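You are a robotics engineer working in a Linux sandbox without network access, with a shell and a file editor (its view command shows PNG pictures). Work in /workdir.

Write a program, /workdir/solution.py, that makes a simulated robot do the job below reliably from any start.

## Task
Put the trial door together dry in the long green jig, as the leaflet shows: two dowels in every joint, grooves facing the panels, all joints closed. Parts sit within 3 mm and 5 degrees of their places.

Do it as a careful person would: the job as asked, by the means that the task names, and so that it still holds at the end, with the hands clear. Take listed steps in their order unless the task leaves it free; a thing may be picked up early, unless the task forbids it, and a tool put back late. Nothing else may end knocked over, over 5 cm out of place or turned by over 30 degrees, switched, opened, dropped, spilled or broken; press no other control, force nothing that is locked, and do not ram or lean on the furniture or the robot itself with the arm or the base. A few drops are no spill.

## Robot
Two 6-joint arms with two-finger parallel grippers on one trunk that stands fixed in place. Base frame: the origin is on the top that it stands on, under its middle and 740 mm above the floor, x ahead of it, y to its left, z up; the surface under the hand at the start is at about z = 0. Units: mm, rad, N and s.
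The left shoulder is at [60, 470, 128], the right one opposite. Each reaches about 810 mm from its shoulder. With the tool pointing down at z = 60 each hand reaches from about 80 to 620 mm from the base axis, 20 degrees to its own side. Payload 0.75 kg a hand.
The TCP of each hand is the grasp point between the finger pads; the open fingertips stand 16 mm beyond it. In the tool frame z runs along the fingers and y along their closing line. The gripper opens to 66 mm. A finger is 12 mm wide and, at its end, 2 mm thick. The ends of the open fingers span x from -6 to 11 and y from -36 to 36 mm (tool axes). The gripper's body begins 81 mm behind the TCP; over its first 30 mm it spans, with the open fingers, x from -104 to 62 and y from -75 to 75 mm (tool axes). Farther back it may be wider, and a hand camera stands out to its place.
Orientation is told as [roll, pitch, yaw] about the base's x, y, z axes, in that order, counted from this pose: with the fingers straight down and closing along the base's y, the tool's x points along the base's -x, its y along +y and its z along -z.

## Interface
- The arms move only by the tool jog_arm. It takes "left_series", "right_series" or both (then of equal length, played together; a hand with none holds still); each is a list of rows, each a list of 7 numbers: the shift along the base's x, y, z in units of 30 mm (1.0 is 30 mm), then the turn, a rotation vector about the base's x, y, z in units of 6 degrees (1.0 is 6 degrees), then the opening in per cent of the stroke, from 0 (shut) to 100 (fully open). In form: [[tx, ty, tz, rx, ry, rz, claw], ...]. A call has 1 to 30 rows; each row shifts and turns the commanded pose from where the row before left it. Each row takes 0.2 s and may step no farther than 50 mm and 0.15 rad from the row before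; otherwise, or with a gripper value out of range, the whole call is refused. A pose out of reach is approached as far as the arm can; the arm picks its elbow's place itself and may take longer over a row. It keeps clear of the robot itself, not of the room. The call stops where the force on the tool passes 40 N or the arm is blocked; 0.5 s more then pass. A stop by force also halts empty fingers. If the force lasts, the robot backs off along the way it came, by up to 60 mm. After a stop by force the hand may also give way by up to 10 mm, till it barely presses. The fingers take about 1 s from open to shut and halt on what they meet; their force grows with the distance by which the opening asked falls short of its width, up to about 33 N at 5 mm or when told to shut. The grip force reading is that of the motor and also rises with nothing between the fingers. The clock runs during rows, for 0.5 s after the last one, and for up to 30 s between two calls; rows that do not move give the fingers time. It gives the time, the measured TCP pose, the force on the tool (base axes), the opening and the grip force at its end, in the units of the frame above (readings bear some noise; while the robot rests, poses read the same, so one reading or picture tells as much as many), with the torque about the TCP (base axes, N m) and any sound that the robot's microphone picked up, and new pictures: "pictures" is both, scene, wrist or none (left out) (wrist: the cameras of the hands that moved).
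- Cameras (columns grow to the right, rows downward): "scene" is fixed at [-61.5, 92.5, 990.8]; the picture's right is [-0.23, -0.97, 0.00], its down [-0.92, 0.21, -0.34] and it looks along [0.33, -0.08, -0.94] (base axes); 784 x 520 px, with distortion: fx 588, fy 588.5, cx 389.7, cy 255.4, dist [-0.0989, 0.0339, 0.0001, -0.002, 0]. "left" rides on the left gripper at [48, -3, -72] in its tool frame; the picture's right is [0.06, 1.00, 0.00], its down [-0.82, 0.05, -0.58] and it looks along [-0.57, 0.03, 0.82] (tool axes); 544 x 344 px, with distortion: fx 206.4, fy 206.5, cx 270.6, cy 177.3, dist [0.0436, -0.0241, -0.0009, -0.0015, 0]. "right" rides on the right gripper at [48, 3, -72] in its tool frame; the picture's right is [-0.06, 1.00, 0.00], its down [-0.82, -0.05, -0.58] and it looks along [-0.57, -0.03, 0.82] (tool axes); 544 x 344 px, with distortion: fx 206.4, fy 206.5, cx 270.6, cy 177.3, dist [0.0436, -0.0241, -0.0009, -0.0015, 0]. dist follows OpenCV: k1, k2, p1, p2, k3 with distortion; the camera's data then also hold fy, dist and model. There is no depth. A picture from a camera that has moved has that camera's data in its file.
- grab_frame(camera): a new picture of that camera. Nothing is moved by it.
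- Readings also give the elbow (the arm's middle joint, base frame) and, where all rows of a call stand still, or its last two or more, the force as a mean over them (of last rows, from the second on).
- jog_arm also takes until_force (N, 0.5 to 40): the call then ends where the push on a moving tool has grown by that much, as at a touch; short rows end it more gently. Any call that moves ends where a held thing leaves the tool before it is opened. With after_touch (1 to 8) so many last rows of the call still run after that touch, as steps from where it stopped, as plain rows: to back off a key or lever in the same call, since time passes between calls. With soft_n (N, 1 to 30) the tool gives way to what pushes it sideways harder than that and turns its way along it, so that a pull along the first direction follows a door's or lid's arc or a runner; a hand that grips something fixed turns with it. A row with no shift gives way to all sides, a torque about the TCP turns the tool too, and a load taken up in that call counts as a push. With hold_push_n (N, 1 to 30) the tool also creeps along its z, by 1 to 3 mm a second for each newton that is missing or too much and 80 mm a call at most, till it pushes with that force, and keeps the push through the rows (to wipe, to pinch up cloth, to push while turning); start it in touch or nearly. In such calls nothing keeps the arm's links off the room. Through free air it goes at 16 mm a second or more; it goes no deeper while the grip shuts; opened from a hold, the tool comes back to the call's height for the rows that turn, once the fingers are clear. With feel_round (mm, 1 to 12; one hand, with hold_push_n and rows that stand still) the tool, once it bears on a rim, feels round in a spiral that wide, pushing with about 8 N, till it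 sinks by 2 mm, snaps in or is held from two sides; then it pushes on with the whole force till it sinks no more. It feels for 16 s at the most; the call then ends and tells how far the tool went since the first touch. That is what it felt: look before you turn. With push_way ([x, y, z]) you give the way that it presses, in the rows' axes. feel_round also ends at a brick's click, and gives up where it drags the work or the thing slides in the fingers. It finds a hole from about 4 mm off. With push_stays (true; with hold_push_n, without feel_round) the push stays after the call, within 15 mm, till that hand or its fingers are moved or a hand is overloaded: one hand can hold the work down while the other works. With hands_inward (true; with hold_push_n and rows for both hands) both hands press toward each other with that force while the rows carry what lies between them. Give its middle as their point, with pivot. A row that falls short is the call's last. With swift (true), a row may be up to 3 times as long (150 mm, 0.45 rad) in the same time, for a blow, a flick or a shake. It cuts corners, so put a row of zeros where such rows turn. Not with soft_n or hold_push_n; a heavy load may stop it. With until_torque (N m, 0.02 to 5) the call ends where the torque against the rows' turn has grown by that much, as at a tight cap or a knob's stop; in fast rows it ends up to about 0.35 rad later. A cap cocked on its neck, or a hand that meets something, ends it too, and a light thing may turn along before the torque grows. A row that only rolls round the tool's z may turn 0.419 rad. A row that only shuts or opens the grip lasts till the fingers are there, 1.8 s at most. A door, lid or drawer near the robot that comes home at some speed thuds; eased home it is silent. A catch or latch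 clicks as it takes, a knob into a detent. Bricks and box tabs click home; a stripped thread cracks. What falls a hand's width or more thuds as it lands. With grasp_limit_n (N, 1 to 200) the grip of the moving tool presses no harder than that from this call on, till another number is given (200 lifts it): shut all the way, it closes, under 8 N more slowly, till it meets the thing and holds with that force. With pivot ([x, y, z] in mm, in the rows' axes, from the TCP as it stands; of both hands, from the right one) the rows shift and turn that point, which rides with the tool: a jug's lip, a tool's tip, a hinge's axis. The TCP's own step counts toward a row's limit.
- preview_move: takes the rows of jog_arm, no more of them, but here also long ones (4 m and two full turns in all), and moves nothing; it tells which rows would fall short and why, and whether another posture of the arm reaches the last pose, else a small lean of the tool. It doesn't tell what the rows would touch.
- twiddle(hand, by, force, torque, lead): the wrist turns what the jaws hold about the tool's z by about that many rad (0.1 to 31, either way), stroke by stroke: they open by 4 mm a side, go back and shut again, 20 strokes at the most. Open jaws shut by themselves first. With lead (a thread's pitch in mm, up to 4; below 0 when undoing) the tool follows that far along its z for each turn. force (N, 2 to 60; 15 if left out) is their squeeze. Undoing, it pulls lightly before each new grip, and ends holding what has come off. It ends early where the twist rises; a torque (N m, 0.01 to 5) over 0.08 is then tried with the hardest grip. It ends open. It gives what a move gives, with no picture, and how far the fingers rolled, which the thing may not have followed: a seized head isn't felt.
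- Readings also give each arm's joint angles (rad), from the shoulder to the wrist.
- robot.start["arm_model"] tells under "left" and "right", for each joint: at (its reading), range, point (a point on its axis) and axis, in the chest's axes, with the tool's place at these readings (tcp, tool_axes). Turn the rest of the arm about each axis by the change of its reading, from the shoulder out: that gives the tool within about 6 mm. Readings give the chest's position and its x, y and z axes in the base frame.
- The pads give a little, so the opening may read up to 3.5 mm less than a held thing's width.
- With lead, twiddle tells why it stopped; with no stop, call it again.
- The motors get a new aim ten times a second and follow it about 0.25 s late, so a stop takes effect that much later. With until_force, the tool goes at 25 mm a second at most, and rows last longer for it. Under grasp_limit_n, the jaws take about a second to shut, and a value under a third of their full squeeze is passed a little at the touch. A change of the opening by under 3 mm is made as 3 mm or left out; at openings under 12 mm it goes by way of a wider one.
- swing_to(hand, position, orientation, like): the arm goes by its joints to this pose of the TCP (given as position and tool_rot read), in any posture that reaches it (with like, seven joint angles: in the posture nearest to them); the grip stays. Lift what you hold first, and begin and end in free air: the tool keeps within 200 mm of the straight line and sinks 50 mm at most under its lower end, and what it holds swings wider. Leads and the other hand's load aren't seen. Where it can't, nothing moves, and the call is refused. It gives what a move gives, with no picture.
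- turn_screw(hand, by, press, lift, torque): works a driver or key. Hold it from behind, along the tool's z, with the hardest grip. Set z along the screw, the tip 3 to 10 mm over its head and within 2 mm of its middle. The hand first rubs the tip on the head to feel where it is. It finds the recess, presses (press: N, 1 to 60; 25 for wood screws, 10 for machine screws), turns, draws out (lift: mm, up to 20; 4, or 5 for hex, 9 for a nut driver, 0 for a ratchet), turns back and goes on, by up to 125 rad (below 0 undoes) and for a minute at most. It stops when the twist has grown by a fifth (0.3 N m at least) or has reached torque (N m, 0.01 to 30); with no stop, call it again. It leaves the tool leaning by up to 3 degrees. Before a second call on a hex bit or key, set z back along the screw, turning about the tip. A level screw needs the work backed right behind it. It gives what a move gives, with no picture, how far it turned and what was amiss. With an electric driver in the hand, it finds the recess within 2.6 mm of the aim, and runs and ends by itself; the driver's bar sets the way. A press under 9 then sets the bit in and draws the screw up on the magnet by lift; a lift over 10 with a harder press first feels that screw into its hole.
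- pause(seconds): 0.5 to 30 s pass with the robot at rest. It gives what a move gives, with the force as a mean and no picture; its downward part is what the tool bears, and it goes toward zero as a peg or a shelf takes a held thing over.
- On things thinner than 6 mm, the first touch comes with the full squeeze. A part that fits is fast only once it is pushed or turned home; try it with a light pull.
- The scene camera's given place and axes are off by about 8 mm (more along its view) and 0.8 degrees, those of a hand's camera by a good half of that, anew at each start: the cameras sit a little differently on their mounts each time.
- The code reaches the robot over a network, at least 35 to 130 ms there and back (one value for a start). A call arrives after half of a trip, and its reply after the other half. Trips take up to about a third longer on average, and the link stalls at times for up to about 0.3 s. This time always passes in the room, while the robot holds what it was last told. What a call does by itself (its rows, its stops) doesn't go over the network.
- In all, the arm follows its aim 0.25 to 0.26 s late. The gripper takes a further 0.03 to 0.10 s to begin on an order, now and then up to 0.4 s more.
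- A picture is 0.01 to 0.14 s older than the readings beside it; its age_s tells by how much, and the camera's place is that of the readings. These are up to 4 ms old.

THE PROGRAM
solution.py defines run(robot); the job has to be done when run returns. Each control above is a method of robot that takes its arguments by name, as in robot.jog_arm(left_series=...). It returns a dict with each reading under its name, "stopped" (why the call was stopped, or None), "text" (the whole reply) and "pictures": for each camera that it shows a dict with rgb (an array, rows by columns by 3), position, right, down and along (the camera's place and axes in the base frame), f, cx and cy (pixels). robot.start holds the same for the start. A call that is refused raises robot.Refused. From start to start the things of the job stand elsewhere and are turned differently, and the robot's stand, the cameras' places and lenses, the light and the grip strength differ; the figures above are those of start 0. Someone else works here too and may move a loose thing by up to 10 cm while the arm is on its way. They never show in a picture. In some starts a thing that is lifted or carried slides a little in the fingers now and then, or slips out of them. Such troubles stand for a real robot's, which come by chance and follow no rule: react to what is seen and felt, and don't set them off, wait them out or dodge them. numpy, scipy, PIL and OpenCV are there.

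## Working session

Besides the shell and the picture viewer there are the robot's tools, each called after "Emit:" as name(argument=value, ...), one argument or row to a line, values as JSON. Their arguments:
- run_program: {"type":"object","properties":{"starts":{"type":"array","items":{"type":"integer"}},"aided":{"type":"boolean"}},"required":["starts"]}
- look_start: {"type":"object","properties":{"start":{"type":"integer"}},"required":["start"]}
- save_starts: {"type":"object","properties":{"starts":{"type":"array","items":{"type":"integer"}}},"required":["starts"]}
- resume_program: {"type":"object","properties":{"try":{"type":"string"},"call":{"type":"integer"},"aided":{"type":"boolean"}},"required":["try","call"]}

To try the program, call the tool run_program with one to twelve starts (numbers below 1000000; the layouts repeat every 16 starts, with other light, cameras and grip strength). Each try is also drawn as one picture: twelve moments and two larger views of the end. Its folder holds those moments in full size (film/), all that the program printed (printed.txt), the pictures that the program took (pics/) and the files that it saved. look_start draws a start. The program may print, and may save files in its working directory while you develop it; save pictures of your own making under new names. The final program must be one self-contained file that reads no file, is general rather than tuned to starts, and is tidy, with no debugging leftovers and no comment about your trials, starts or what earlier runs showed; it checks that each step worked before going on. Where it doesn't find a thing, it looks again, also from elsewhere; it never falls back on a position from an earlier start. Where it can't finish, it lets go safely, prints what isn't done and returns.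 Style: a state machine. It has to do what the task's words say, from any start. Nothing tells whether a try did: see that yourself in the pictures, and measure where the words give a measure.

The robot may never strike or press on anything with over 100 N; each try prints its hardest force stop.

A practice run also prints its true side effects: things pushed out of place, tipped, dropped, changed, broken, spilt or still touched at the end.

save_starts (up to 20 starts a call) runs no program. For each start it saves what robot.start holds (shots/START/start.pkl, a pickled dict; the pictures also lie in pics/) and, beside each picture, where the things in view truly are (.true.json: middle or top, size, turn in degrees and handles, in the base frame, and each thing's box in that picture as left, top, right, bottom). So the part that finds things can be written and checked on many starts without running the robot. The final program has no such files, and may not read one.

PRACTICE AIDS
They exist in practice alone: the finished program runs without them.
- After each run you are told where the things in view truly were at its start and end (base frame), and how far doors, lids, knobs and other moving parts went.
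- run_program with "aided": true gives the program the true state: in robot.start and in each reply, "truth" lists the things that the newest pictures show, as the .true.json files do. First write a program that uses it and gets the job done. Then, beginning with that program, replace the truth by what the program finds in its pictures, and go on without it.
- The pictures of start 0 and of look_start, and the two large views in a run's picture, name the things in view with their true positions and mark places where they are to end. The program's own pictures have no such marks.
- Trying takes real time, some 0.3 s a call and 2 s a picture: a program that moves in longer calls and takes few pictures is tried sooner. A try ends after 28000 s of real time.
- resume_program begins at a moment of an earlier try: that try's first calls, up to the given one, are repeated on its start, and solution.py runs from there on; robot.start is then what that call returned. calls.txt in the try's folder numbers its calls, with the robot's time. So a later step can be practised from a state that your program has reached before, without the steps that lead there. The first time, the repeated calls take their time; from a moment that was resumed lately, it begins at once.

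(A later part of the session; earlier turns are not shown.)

```bash
cd /workdir && sed -n 330,550p /tmp/final.py; cat dev/fin.py; grep -n "log(\|save(\|peek(\|note(\|wider(" /tmp/final.py; python3 -m pyflakes /tmp/final.py 2>&1 | head
```

```text
def tone(rgb):
    """Brightness and two colour contrasts, as logarithms: light and colour cast only shift them."""
    mix = np.float32([[0.2, 1.5, 0], [0.2, -1.5, 1.5], [0.2, 0, -1.5]])
    return np.log(np.asarray(rgb, np.float32) + 12) @ mix


def sample(image, spots):
    """The image's values at a two-dimensional array of pixel places."""
    return cv2.remap(image, spots.astype(np.float32), None, cv2.INTER_LINEAR, borderMode=cv2.BORDER_REPLICATE)


def rise(change, steps):
    """The part of changes in tone that goes the expected way; where none is expected, any way counts."""
    return np.where(steps.any(-1), (change * steps).sum(-1), norm(change, axis=-1))


class Picture:
    """A camera's picture, with the arms' postures and openings at that time."""

    def __init__(self, camera, data, reply):
        self.rgb, self.hand = np.ascontiguousarray(data["rgb"]), camera if camera in SIDE else None
        self.q = {hand: read_posture(reply, hand) for hand in SIDE}
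        self.opening = {hand: reply[hand + "_grip_width"] for hand in SIDE}
        self.focal = np.array([data["f"], data.get("fy", data["f"])])
        self.centre = np.array([data["cx"], data["cy"]])
        self.dist = np.array(data.get("dist", np.zeros(5)), float)
        axes = np.array([data["right"], data["down"], data["along"]]).T
        self.told = pose(data["position"], Rotation.from_matrix(axes).as_matrix())
        self.sharp = cv2.GaussianBlur(self.rgb.astype(np.float32), (0, 0), 0.6)
        self.tones = {blur: tone(cv2.GaussianBlur(self.sharp, (0, 0), blur)) for blur in (1, 2)}
        self.free = None

    def cover(self, image, hulls):
        """Fills in the outlines of convex sets of points that are given in the camera's axes."""
        for hull in hulls:
            points = hull[hull[:, 2] > 10]
            if len(points):
                cv2.fillConvexPoly(image, cv2.convexHull(np.int32(np.round(self.pixels(points)))), 1)
        return image

    def shows(self, spots):
        u, v = np.moveaxis(np.round(spots).astype(int), -1, 0)
        return self.free[np.clip(v, 0, self.free.shape[0] - 1), np.clip(u, 0, self.free.shape[1] - 1)]

    def pixels(self, points):
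        """Where points that are given in the camera's axes appear."""
        x, y = np.moveaxis(points[..., :2] / np.maximum(points[..., 2:], 1e-3), -1, 0)
        k1, k2, p1, p2, k3 = self.dist
        r2 = np.minimum(x * x + y * y, 2.9)
        scale = 1 + r2 * (k1 + r2 * (k2 + r2 * k3)) + 2 * np.clip(p1 * y + p2 * x, -0.05, 0.05)
        return np.stack([x * scale + p2 * r2, y * scale + p1 * r2], -1) * self.focal + self.centre

    def rays(self, spots):
        matrix = np.diag([*self.focal, 1.0])
        matrix[:2, 2] = self.centre
        flat = cv2.undistortPointsIter(spots.reshape(-1, 1, 2), matrix, self.dist, None, None, (3, 25, 1e-3))
        return np.c_[flat[:, 0], np.ones(len(flat))]

    def contrast(self, spots, normals, steps, blur):
        """How well edges at these places (one row for each guess) show the expected steps in tone."""
        reach = normals * (blur + 0.5)
        change = sample(self.tones[blur], spots + reach) - sample(self.tones[blur], spots - reach)
        return np.where(self.shows(spots), np.tanh(rise(change, steps) / 0.25), 0.15).mean(-1)

    def find_edges(self, spots, normals, steps, reach):
        """For each spot: how far along its normal the expected edge lies, and whether there is one."""
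        offsets = np.arange(-np.ceil(reach) - 1.5, np.ceil(reach) + 1.6, 0.5)
        line = spots[:, None] + normals[:, None] * offsets[:, None]
        along = normals[:, None, ::-1] * (1, -1)
        profile = sum(sample(self.sharp, line + along * k) for k in (-0.8, 0, 0.8)) / 3
        tones = tone(profile)
        step = rise(tones[:, 5:-1] - tones[:, 1:-5], steps[:, None])
        slope = norm(profile[:, 3:-1] - profile[:, 1:-3], axis=2)
        before, here, after = slope[:, :-2], slope[:, 1:-1], slope[:, 2:]
        peak = (here >= before) & (here > after) & (here > 5) & (step > 0.04)
        score = peak * np.minimum(step, 0.25) * np.exp(-0.5 * (offsets[3:-3] / reach) ** 2)
        best = np.arange(len(spots)), score.argmax(1)
        fine = (before - after)[best] / np.minimum((before - 2 * here + after)[best], -1e-6)
        return offsets[3:-3][best[1]] + 0.25 * np.clip(fine, -1, 1), score[best] > 0


class Unknown:
    """Six numbers of the filter's state: a pose, corrected in its own axes, or six joint errors."""

    def __init__(self, value, first):
        self.value, self.rows = value, slice(first, first + 6)

    def corrected(self, change):
        d = change[self.rows]
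        return self.value + d if self.value.ndim == 1 else self.value @ pose(d[:3], rot(d[3:]))


class Body:
    """A thing of the job.  Its place is given in the axes of its bearer: a hand, a body or None for the bench."""

    def __init__(self, shape, place, bearer):
        self.shape, self.place, self.bearer = shape, place, bearer
        self.veiled = 0.0  # a holder may hide it up to this height
        self.share = 1.0  # of its outline, as it was last found in the door


class World:
    """What is known of the things, of the arms' errors and of the cameras' mounts."""

    OFFSET = np.array([1.2, 1.2, 1.2, 3, 3, 3]) * DEG
    DRIFT = np.array([0.06, 0.06, 0.06, 0.1, 0.1, 0.1]) * DEG
    JITTER = np.array([0.035, 0.035, 0.04, 0.06, 0.06, 0.06]) * DEG

    def __init__(self, scene, mounts, postures):
        self.unknowns, self.cov, self.bodies = [], np.zeros((0, 0)), []
        self.random = np.random.default_rng(0)
        self.q = dict(postures)
        self.scene = self.unknown(scene, np.zeros(6))
        self.mount = {h: self.unknown(mounts[h], [4, 4, 6] + [0.3 * DEG] * 3) for h in SIDE}
        self.errors = {h: [self.unknown(np.zeros(6), spread) for spread in (self.OFFSET, self.DRIFT, self.JITTER)]
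                       for h in SIDE}

    def unknown(self, value, spread):
        self.unknowns.append(Unknown(value, len(self.cov)))
        self.cov = np.pad(self.cov, (0, 6))
        self.cov[-6:, -6:] = np.diag(np.square(spread))
        return self.unknowns[-1]

    def add(self, shape, place, spread, bearer=None):
        self.bodies.append(Body(shape, self.unknown(place, spread), bearer))
        return self.bodies[-1]

    def state(self):
        return {u: u.value for u in self.unknowns}, self.cov.copy(), dict(self.q), list(self.bodies)

    def restore(self, state):
        values, cov, q, bodies = state
        self.unknowns, self.cov, self.q, self.bodies = list(values), cov.copy(), dict(q), list(bodies)
        for unknown, value in values.items():
            unknown.value = value

    def best_of(self, fit, options):
        """Tries a fit with each option, keeps the outcome of the one that scores best and tells that score."""
        before, outcomes = self.state(), []
        for option in options:
            outcomes.append((fit(option), self.state()))
            self.restore(before)
        score, state = max(outcomes, key=lambda outcome: outcome[0])
        self.restore(state)
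        return score

    def fade(self, unknown, keep, added):
        self.cov[unknown.rows] *= np.reshape(keep, (-1, 1))
        self.cov[:, unknown.rows] *= keep
        self.cov[unknown.rows, unknown.rows] += added

    def moved(self, hand, q):
        """Takes a new posture of an arm; its small errors change with the way it has gone."""
        if np.array_equal(q, self.q[hand]):
            return
        _, drift, jitter = self.errors[hand]
        change = np.abs(q - self.q[hand])
        for error, spread, keep in ((drift, self.DRIFT, np.exp(-norm(change) / 0.5 - change / 0.05)),
                                    (jitter, self.JITTER, np.exp(-change / 0.001))):
            error.value = error.value * keep
            self.fade(error, keep, np.diag(spread**2 * (1 - keep**2)))
        self.q[hand] = q

    def loosen(self, body, spread, about=(0, 0, 0), keep=1.0):
        """Allows that a body has shifted and turned, in its own axes, about a point of it."""
        A = adjoint(pose(about))
        self.fade(body.place, keep, A @ np.diag(np.square(spread)) @ A.T)

    def put(self, body, bearer, place, spread, about=(0, 0, 0)):
        """Hands a body over to a new bearer, in whose axes the place is given."""
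        body.bearer, body.place.value, body.veiled = bearer, place, 0.0
        self.loosen(body, spread, about, keep=0.0)

    def turn_about(self, body):
        """Gives a body the axes of its twin that is turned half round."""
        body.place.value = body.place.value @ HALF_TURN
        self.fade(body.place, np.array([-1.0, -1, 1, -1, -1, 1]), 0.0)

    def joint_error(self, hand):
        return sum(error.value for error in self.errors[hand])

    def tool(self, hand):
        return forward(hand, self.q[hand] + self.joint_error(hand))[0]

    def place(self, body):
        """The pose of a body or of any other bearer in the base frame."""
        if isinstance(body, Body):
            return self.place(body.bearer) @ body.place.value
        return self.tool(body) if body else np.eye(4)

    def chain(self, bearer, unknown):
        """A pose in the base frame, and its twist for a change of each number of the state."""
        T, A = np.eye(4), np.zeros((6, len(self.cov)))
        if isinstance(bearer, Body):
            T, A = self.chain(bearer.bearer, bearer.place)
        elif bearer:
            T, axes = forward(bearer, self.q[bearer] + self.joint_error(bearer))
            for error in self.errors[bearer]:
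                A[:, error.rows] = axes
        T = T @ unknown.value
        A[:, unknown.rows] = adjoint(T)
        return T, A

    def camera(self, picture):
        for hand in SIDE:
            self.moved(hand, picture.q[hand])
        return self.chain(picture.hand, self.mount.get(picture.hand, self.scene))

    def mask(self, picture):
        """Marks the pixels that the robot does not cover."""
        robot, view = np.zeros(picture.rgb.shape[:2], np.uint8), inv(self.camera(picture)[0])
        for hand, opening in picture.opening.items():
            if hand != picture.hand:
                balls = arm_balls(hand, self.q[hand] + self.joint_error(hand), opening)[:, None]
                picture.cover(robot, apply(view, balls[..., :3]) + balls[..., 3:] * ALL_ROUND)
                continue
            for sign in (1, -1):
                line = picture.pixels(apply(inv(self.mount[hand].value), finger_outline(sign, opening)))
                base, low = line[0] - (0, 6), line[-1] + 3 * (line[-1] - line[-2])
"""fin.py [out]: builds the final solution from src, without the development statements."""
import sys,glob,re,ast,builtins
s=''.join(open(f).read() for f in sorted(glob.glob('/workdir/src/[a-z]_*.py')))
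out=[]
for l in s.split('\n'):
    if re.match(r'\s*(if .*: )?(log|save|peek)\(',l): continue
    l=re.sub(r"note\('\w+', (.*)\)( < [\d.]+|)$",r'\1\2',l)
    l=re.sub(r"wider\(body, caution, (.*)\)\[1\]$",r'\1[1]',l)
    out.append(l)
s=re.sub(r'\n{4,}','\n\n\n','\n'.join(out)).rstrip()+'\n'
tree=ast.parse(s)
loads={n.id for n in ast.walk(tree) if isinstance(n,ast.Name) and isinstance(n.ctx,ast.Load)}
attrs={n.attr for n in ast.walk(tree) if isinstance(n,ast.Attribute) and isinstance(n.ctx,ast.Load)}
strings={n.value for n in ast.walk(tree) if isinstance(n,ast.Constant) and isinstance(n.value,str)}
bound={n.id for n in ast.walk(tree) if isinstance(n,ast.Name) and isinstance(n.ctx,ast.Store)}|{n.name for n in ast.walk(tree) if isinstance(n,(ast.FunctionDef,ast.ClassDef))}|{n.arg for n in ast.walk(tree) if isinstance(n,ast.arg)}|{(n.asname or n.name) for n in ast.walk(tree) if isinstance(n,ast.alias)}|{n.name for n in ast.walk(tree) if isinstance(n,ast.ExceptHandler)}
print('undefined:',loads-bound-set(dir(builtins)))
print('unused:',{b for b in bound-loads-attrs-strings if b and b not in('_','__init__')})
print('attributes never read:',{n.attr for n in ast.walk(tree) if isinstance(n,ast.Attribute) and isinstance(n.ctx,ast.Store)}-attrs)
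for f in ast.walk(tree):
    if isinstance(f,ast.FunctionDef):
        st={n.id for n in ast.walk(f) if isinstance(n,ast.Name) and isinstance(n.ctx,ast.Store)}|{a.arg for a in f.args.args}
        ld={n.id for n in ast.walk(f) if isinstance(n,ast.Name) and isinstance(n.ctx,ast.Load)}
        if st-ld-{'_','self'}: print('unused in',f.name,st-ld-{'_','self'})
for i,l in enumerate(s.split('\n'),1):
    if len(l)>120: print('long',i,len(l),l.strip()[:70])
print(len(s.split('\n')),'lines',len(s),'bytes')
open(sys.argv[1] if len(sys.argv)>1 else '/workdir/solution.py','w').write(s)
335:    return np.log(np.asarray(rgb, np.float32) + 12) @ mix
740:            total += shown * np.log(0.1 + sample(painted, spots))
742:    filled = np.exp((total + 0.3 * np.log(0.3)) / (views + 0.3))
811:        return share - caution * np.log(abs(scale)), share
python3.13: No module named pyflakes
```

```bash
cd /workdir && python3 dev/fin.py && cp solution.py /tmp/final_070.py
```

```text
undefined: set()
unused: set()
attributes never read: set()
2076 lines 107937 bytes
```

Emit:
run_program(
  starts=[109,110,111,112,113,114,115,116,117,118,119,120],
)

```text
start 109: the program ran to its end; ended at 2442 s after 973 calls; force stops 0; side effects: none; picture: runs/070_start109/film.png
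truly, at the start (base frame, mm): 
truly, at the end (base frame, mm): white door stile middle [320.0, 1.0, 33.0], turned -90.0 degrees; white door stile middle [321.0, 1.0, 255.0], turned -90.0 degrees; white end rail middle [320.0, 153.0, 144.0], turned -90.0 degrees; white middle rail middle [320.0, 1.0, 144.0], turned 90.0 degrees; white end rail middle [320.0, -151.0, 144.0], turned 90.0 degrees; green door panel middle [321.0, 77.0, 144.0], turned 90.0 degrees; green door panel middle [320.0, -75.0, 144.0], turned 90.0 degrees; bored rail middle [355.0, -534.0, 26.0], turned -90.0 degrees; bored rail middle [296.0, -531.0, 26.0], turned -90.0 degrees; bored rail middle [414.0, -529.0, 26.0], turned -89.0 degrees; bored rail middle [237.0, -534.0, 26.0], turned -90.0 degrees; bored rail middle [473.0, -535.0, 26.0], turned -89.0 degrees; blue-taped backing block middle [492.0, -770.0, 21.0], turned 90.0 degrees; leaflet middle [649.0, -770.0, 133.0], turned -90.0 degrees
The door is together.

start 110: the program ran to its end; ended at 2397 s after 940 calls; force stops 0; side effects: none; picture: runs/070_start110/film.png
truly, at the start (base frame, mm): 
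truly, at the end (base frame, mm): white door stile middle [320.0, 51.0, 33.0], turned 90.0 degrees; white door stile middle [321.0, 52.0, 255.0], turned -90.0 degrees; white end rail middle [321.0, 203.0, 144.0], turned -90.0 degrees; white middle rail middle [321.0, 51.0, 144.0], turned 91.0 degrees; white end rail middle [321.0, -100.0, 144.0], turned 90.0 degrees; green door panel middle [321.0, 128.0, 144.0], turned 90.0 degrees; green door panel middle [321.0, -24.0, 144.0], turned -90.0 degrees; bored rail middle [355.0, -484.0, 26.0], turned -90.0 degrees; bored rail middle [296.0, -481.0, 26.0], turned -90.0 degrees; bored rail middle [414.0, -479.0, 26.0], turned -89.0 degrees; bored rail middle [237.0, -484.0, 26.0], turned -90.0 degrees; bored rail middle [473.0, -485.0, 26.0], turned -89.0 degrees; blue-taped backing block middle [492.0, -720.0, 21.0], turned 90.0 degrees; leaflet middle [649.0, -720.0, 133.0], turned -90.0 degrees
The door is together.

start 111: the program ran to its end; ended at 2317 s after 944 calls; force stops 0; side effects: none; picture: runs/070_start111/film.png
truly, at the start (base frame, mm): 
truly, at the end (base frame, mm): white door stile middle [320.0, 1.0, 33.0], turned -90.0 degrees; white door stile middle [320.0, 2.0, 255.0], turned -90.0 degrees; white end rail middle [320.0, 153.0, 144.0], turned -91.0 degrees; white middle rail middle [320.0, 1.0, 144.0], turned 90.0 degrees; white end rail middle [321.0, -150.0, 144.0], turned 90.0 degrees; green door panel middle [320.0, 76.0, 144.0], turned 90.0 degrees; green door panel middle [321.0, -75.0, 144.0], turned 90.0 degrees; bored rail middle [355.0, -534.0, 26.0], turned -90.0 degrees; bored rail middle [296.0, -531.0, 26.0], turned -90.0 degrees; bored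 rail middle [414.0, -529.0, 26.0], turned -89.0 degrees; bored rail middle [237.0, -534.0, 26.0], turned -90.0 degrees; bored rail middle [473.0, -535.0, 26.0], turned -89.0 degrees; blue-taped backing block middle [492.0, -770.0, 21.0], turned 90.0 degrees; leaflet middle [649.0, -770.0, 133.0], turned -90.0 degrees
The door is together.

start 112: the program ran to its end; ended at 2462 s after 1002 calls; force stops 0; side effects: none; picture: runs/070_start112/film.png
truly, at the start (base frame, mm): 
truly, at the end (base frame, mm): white door stile middle [320.0, 0.0, 33.0], turned -90.0 degrees; white door stile middle [320.0, 1.0, 255.0], turned -90.0 degrees; white end rail middle [320.0, 153.0, 144.0], turned -90.0 degrees; white middle rail middle [320.0, 1.0, 144.0], turned 90.0 degrees; white end rail middle [320.0, -151.0, 144.0], turned 91.0 degrees; green door panel middle [320.0, 76.0, 144.0], turned 90.0 degrees; green door panel middle [320.0, -75.0, 144.0], turned 90.0 degrees; bored rail middle [355.0, -534.0, 26.0], turned -90.0 degrees; bored rail middle [296.0, -531.0, 26.0], turned -90.0 degrees; bored rail middle [414.0, -529.0, 26.0], turned -89.0 degrees; bored rail middle [237.0, -534.0, 26.0], turned -90.0 degrees; bored rail middle [473.0, -535.0, 26.0], turned -89.0 degrees; blue-taped backing block middle [492.0, -770.0, 21.0], turned 90.0 degrees; leaflet middle [649.0, -770.0, 133.0], turned -90.0 degrees
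The door is together.

start 113: the program ran to its end; ended at 2330 s after 935 calls; force stops 0; side effects: none; picture: runs/070_start113/film.png
truly, at the start (base frame, mm): 
truly, at the end (base frame, mm): white door stile middle [320.0, 50.0, 33.0], turned 90.0 degrees; white door stile middle [320.0, 51.0, 255.0], turned -90.0 degrees; white end rail middle [321.0, 202.0, 144.0], turned -91.0 degrees; white middle rail middle [320.0, 51.0, 144.0], turned 90.0 degrees; white end rail middle [320.0, -102.0, 144.0], turned 91.0 degrees; green door panel middle [321.0, 126.0, 144.0], turned 90.0 degrees; green door panel middle [320.0, -25.0, 144.0], turned -90.0 degrees; bored rail middle [355.0, -484.0, 26.0], turned -90.0 degrees; bored rail middle [296.0, -481.0, 26.0], turned -90.0 degrees; bored rail middle [414.0, -479.0, 26.0], turned -89.0 degrees; bored rail middle [237.0, -484.0, 26.0], turned -90.0 degrees; bored rail middle [473.0, -485.0, 26.0], turned -89.0 degrees; blue-taped backing block middle [492.0, -720.0, 21.0], turned 90.0 degrees; leaflet middle [649.0, -720.0, 133.0], turned -90.0 degrees
The door is together.

start 114: the program ran to its end; ended at 2656 s after 1142 calls; force stops 0; side effects: none; picture: runs/070_start114/film.png
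truly, at the start (base frame, mm): 
truly, at the end (base frame, mm): white door stile middle [320.0, 1.0, 33.0], turned -90.0 degrees; white door stile middle [320.0, 1.0, 255.0], turned -90.0 degrees; white end rail middle [320.0, 153.0, 144.0], turned -90.0 degrees; white middle rail middle [320.0, 1.0, 144.0], turned 90.0 degrees; white end rail middle [320.0, -151.0, 144.0], turned 91.0 degrees; green door panel middle [320.0, 76.0, 144.0], turned 90.0 degrees; green door panel middle [320.0, -75.0, 144.0], turned 90.0 degrees; bored rail middle [355.0, -534.0, 26.0], turned -90.0 degrees; bored rail middle [414.0, -529.0, 26.0], turned -89.0 degrees; bored rail middle [296.0, -531.0, 26.0], turned -90.0 degrees; bored rail middle [473.0, -535.0, 26.0], turned -89.0 degrees; bored rail middle [237.0, -534.0, 26.0], turned -90.0 degrees; blue-taped backing block middle [492.0, -770.0, 21.0], turned 90.0 degrees; leaflet middle [649.0, -770.0, 133.0], turned -90.0 degrees
The door is together.

start 115: the program ran to its end; ended at 1344 s after 610 calls; force stops 0; side effects: none; picture: runs/070_start115/film.png
truly, at the start (base frame, mm): 
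truly, at the end (base frame, mm): 
Not done: right stile, right panel, muntin, left panel, left stile, dowel in the left stile, dowel in the left stile, dowel in the muntin, dowel in the muntin, dowel in the right stile, dowel in the right stile, top rail (the part does not enter)

start 116: the program ran to its end; ended at 2260 s after 921 calls; force stops 0; side effects: none; picture: runs/070_start116/film.png
truly, at the start (base frame, mm): 
truly, at the end (base frame, mm): white door stile middle [320.0, 0.0, 33.0], turned 90.0 degrees; white door stile middle [320.0, 0.0, 255.0], turned -90.0 degrees; white end rail middle [321.0, 152.0, 144.0], turned -90.0 degrees; white middle rail middle [320.0, 0.0, 144.0], turned 90.0 degrees; white end rail middle [320.0, -152.0, 144.0], turned 91.0 degrees; green door panel middle [320.0, 77.0, 144.0], turned 90.0 degrees; green door panel middle [320.0, -76.0, 144.0], turned 90.0 degrees; bored rail middle [355.0, -534.0, 26.0], turned -90.0 degrees; bored rail middle [296.0, -531.0, 26.0], turned -90.0 degrees; bored rail middle [414.0, -529.0, 26.0], turned -89.0 degrees; bored rail middle [237.0, -534.0, 26.0], turned -90.0 degrees; bored rail middle [473.0, -535.0, 26.0], turned -89.0 degrees; blue-taped backing block middle [492.0, -770.0, 21.0], turned 90.0 degrees; leaflet middle [649.0, -770.0, 133.0], turned -90.0 degrees
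The door is together.

start 117: the program ran to its end; ended at 2542 s after 1010 calls; force stops 0; side effects: none; picture: runs/070_start117/film.png
truly, at the start (base frame, mm): 
truly, at the end (base frame, mm): white door stile middle [320.0, 51.0, 33.0], turned 90.0 degrees; white door stile middle [321.0, 51.0, 255.0], turned -90.0 degrees; white end rail middle [320.0, 203.0, 144.0], turned -89.0 degrees; white middle rail middle [321.0, 51.0, 144.0], turned 89.0 degrees; white end rail middle [321.0, -101.0, 144.0], turned 90.0 degrees; green door panel middle [321.0, 127.0, 144.0], turned 90.0 degrees; green door panel middle [320.0, -24.0, 144.0], turned -90.0 degrees; bored rail middle [355.0, -484.0, 26.0], turned -90.0 degrees; bored rail middle [296.0, -481.0, 26.0], turned -90.0 degrees; bored rail middle [414.0, -479.0, 26.0], turned -89.0 degrees; bored rail middle [237.0, -484.0, 26.0], turned -90.0 degrees; bored rail middle [473.0, -485.0, 26.0], turned -89.0 degrees; blue-taped backing block middle [492.0, -720.0, 21.0], turned 90.0 degrees; leaflet middle [649.0, -720.0, 133.0], turned -90.0 degrees
The door is together.

start 118: the program ran to its end; ended at 2432 s after 948 calls; force stops 0; side effects: none; picture: runs/070_start118/film.png
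truly, at the start (base frame, mm): 
truly, at the end (base frame, mm): white door stile middle [320.0, 50.0, 33.0], turned -90.0 degrees; white door stile middle [320.0, 50.0, 255.0], turned -90.0 degrees; white end rail middle [320.0, 202.0, 144.0], turned -90.0 degrees; white middle rail middle [320.0, 50.0, 144.0], turned 89.0 degrees; white end rail middle [320.0, -102.0, 144.0], turned 90.0 degrees; green door panel middle [320.0, 127.0, 144.0], turned 90.0 degrees; green door panel middle [320.0, -26.0, 144.0], turned -90.0 degrees; bored rail middle [355.0, -484.0, 26.0], turned -90.0 degrees; bored rail middle [296.0, -481.0, 26.0], turned -90.0 degrees; bored rail middle [414.0, -479.0, 26.0], turned -89.0 degrees; bored rail middle [237.0, -484.0, 26.0], turned -90.0 degrees; bored rail middle [473.0, -485.0, 26.0], turned -89.0 degrees; blue-taped backing block middle [492.0, -720.0, 21.0], turned 90.0 degrees; leaflet middle [649.0, -720.0, 133.0], turned -90.0 degrees
The door is together.

start 119: the program ran to its end; ended at 2560 s after 1002 calls; force stops 0; side effects: none; picture: runs/070_start119/film.png
truly, at the start (base frame, mm): 
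truly, at the end (base frame, mm): white door stile middle [320.0, 101.0, 33.0], turned 90.0 degrees; white door stile middle [320.0, 101.0, 255.0], turned -90.0 degrees; white end rail middle [320.0, 253.0, 144.0], turned -90.0 degrees; white middle rail middle [320.0, 101.0, 144.0], turned 90.0 degrees; white end rail middle [321.0, -51.0, 144.0], turned 91.0 degrees; green door panel middle [320.0, 177.0, 144.0], turned 90.0 degrees; green door panel middle [320.0, 25.0, 144.0], turned -90.0 degrees; bored rail middle [355.0, -434.0, 26.0], turned -90.0 degrees; bored rail middle [296.0, -431.0, 26.0], turned -90.0 degrees; bored rail middle [414.0, -429.0, 26.0], turned -89.0 degrees; bored rail middle [237.0, -434.0, 26.0], turned -90.0 degrees; bored rail middle [473.0, -435.0, 26.0], turned -89.0 degrees; blue-taped backing block middle [492.0, -670.0, 21.0], turned 90.0 degrees; leaflet middle [649.0, -670.0, 133.0], turned -90.0 degrees
The door is together.

start 120: the program ran to its end; ended at 2504 s after 986 calls; force stops 1, the hardest at 40 N; side effects: none; picture: runs/070_start120/film.png
truly, at the start (base frame, mm): 
truly, at the end (base frame, mm): white door stile middle [320.0, 51.0, 33.0], turned 90.0 degrees; white door stile middle [320.0, 52.0, 255.0], turned -90.0 degrees; white end rail middle [321.0, 204.0, 144.0], turned -90.0 degrees; white middle rail middle [320.0, 52.0, 144.0], turned 90.0 degrees; white end rail middle [320.0, -100.0, 144.0], turned 90.0 degrees; green door panel middle [320.0, 128.0, 144.0], turned 90.0 degrees; green door panel middle [320.0, -24.0, 144.0], turned -90.0 degrees; bored rail middle [355.0, -484.0, 26.0], turned -90.0 degrees; bored rail middle [296.0, -481.0, 26.0], turned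 -90.0 degrees; bored rail middle [414.0, -479.0, 26.0], turned -89.0 degrees; bored rail middle [237.0, -484.0, 26.0], turned -90.0 degrees; bored rail middle [473.0, -485.0, 26.0], turned -89.0 degrees; blue-taped backing block middle [492.0, -720.0, 21.0], turned 90.0 degrees; leaflet middle [649.0, -720.0, 133.0], turned -90.0 degrees
The door is together.
```

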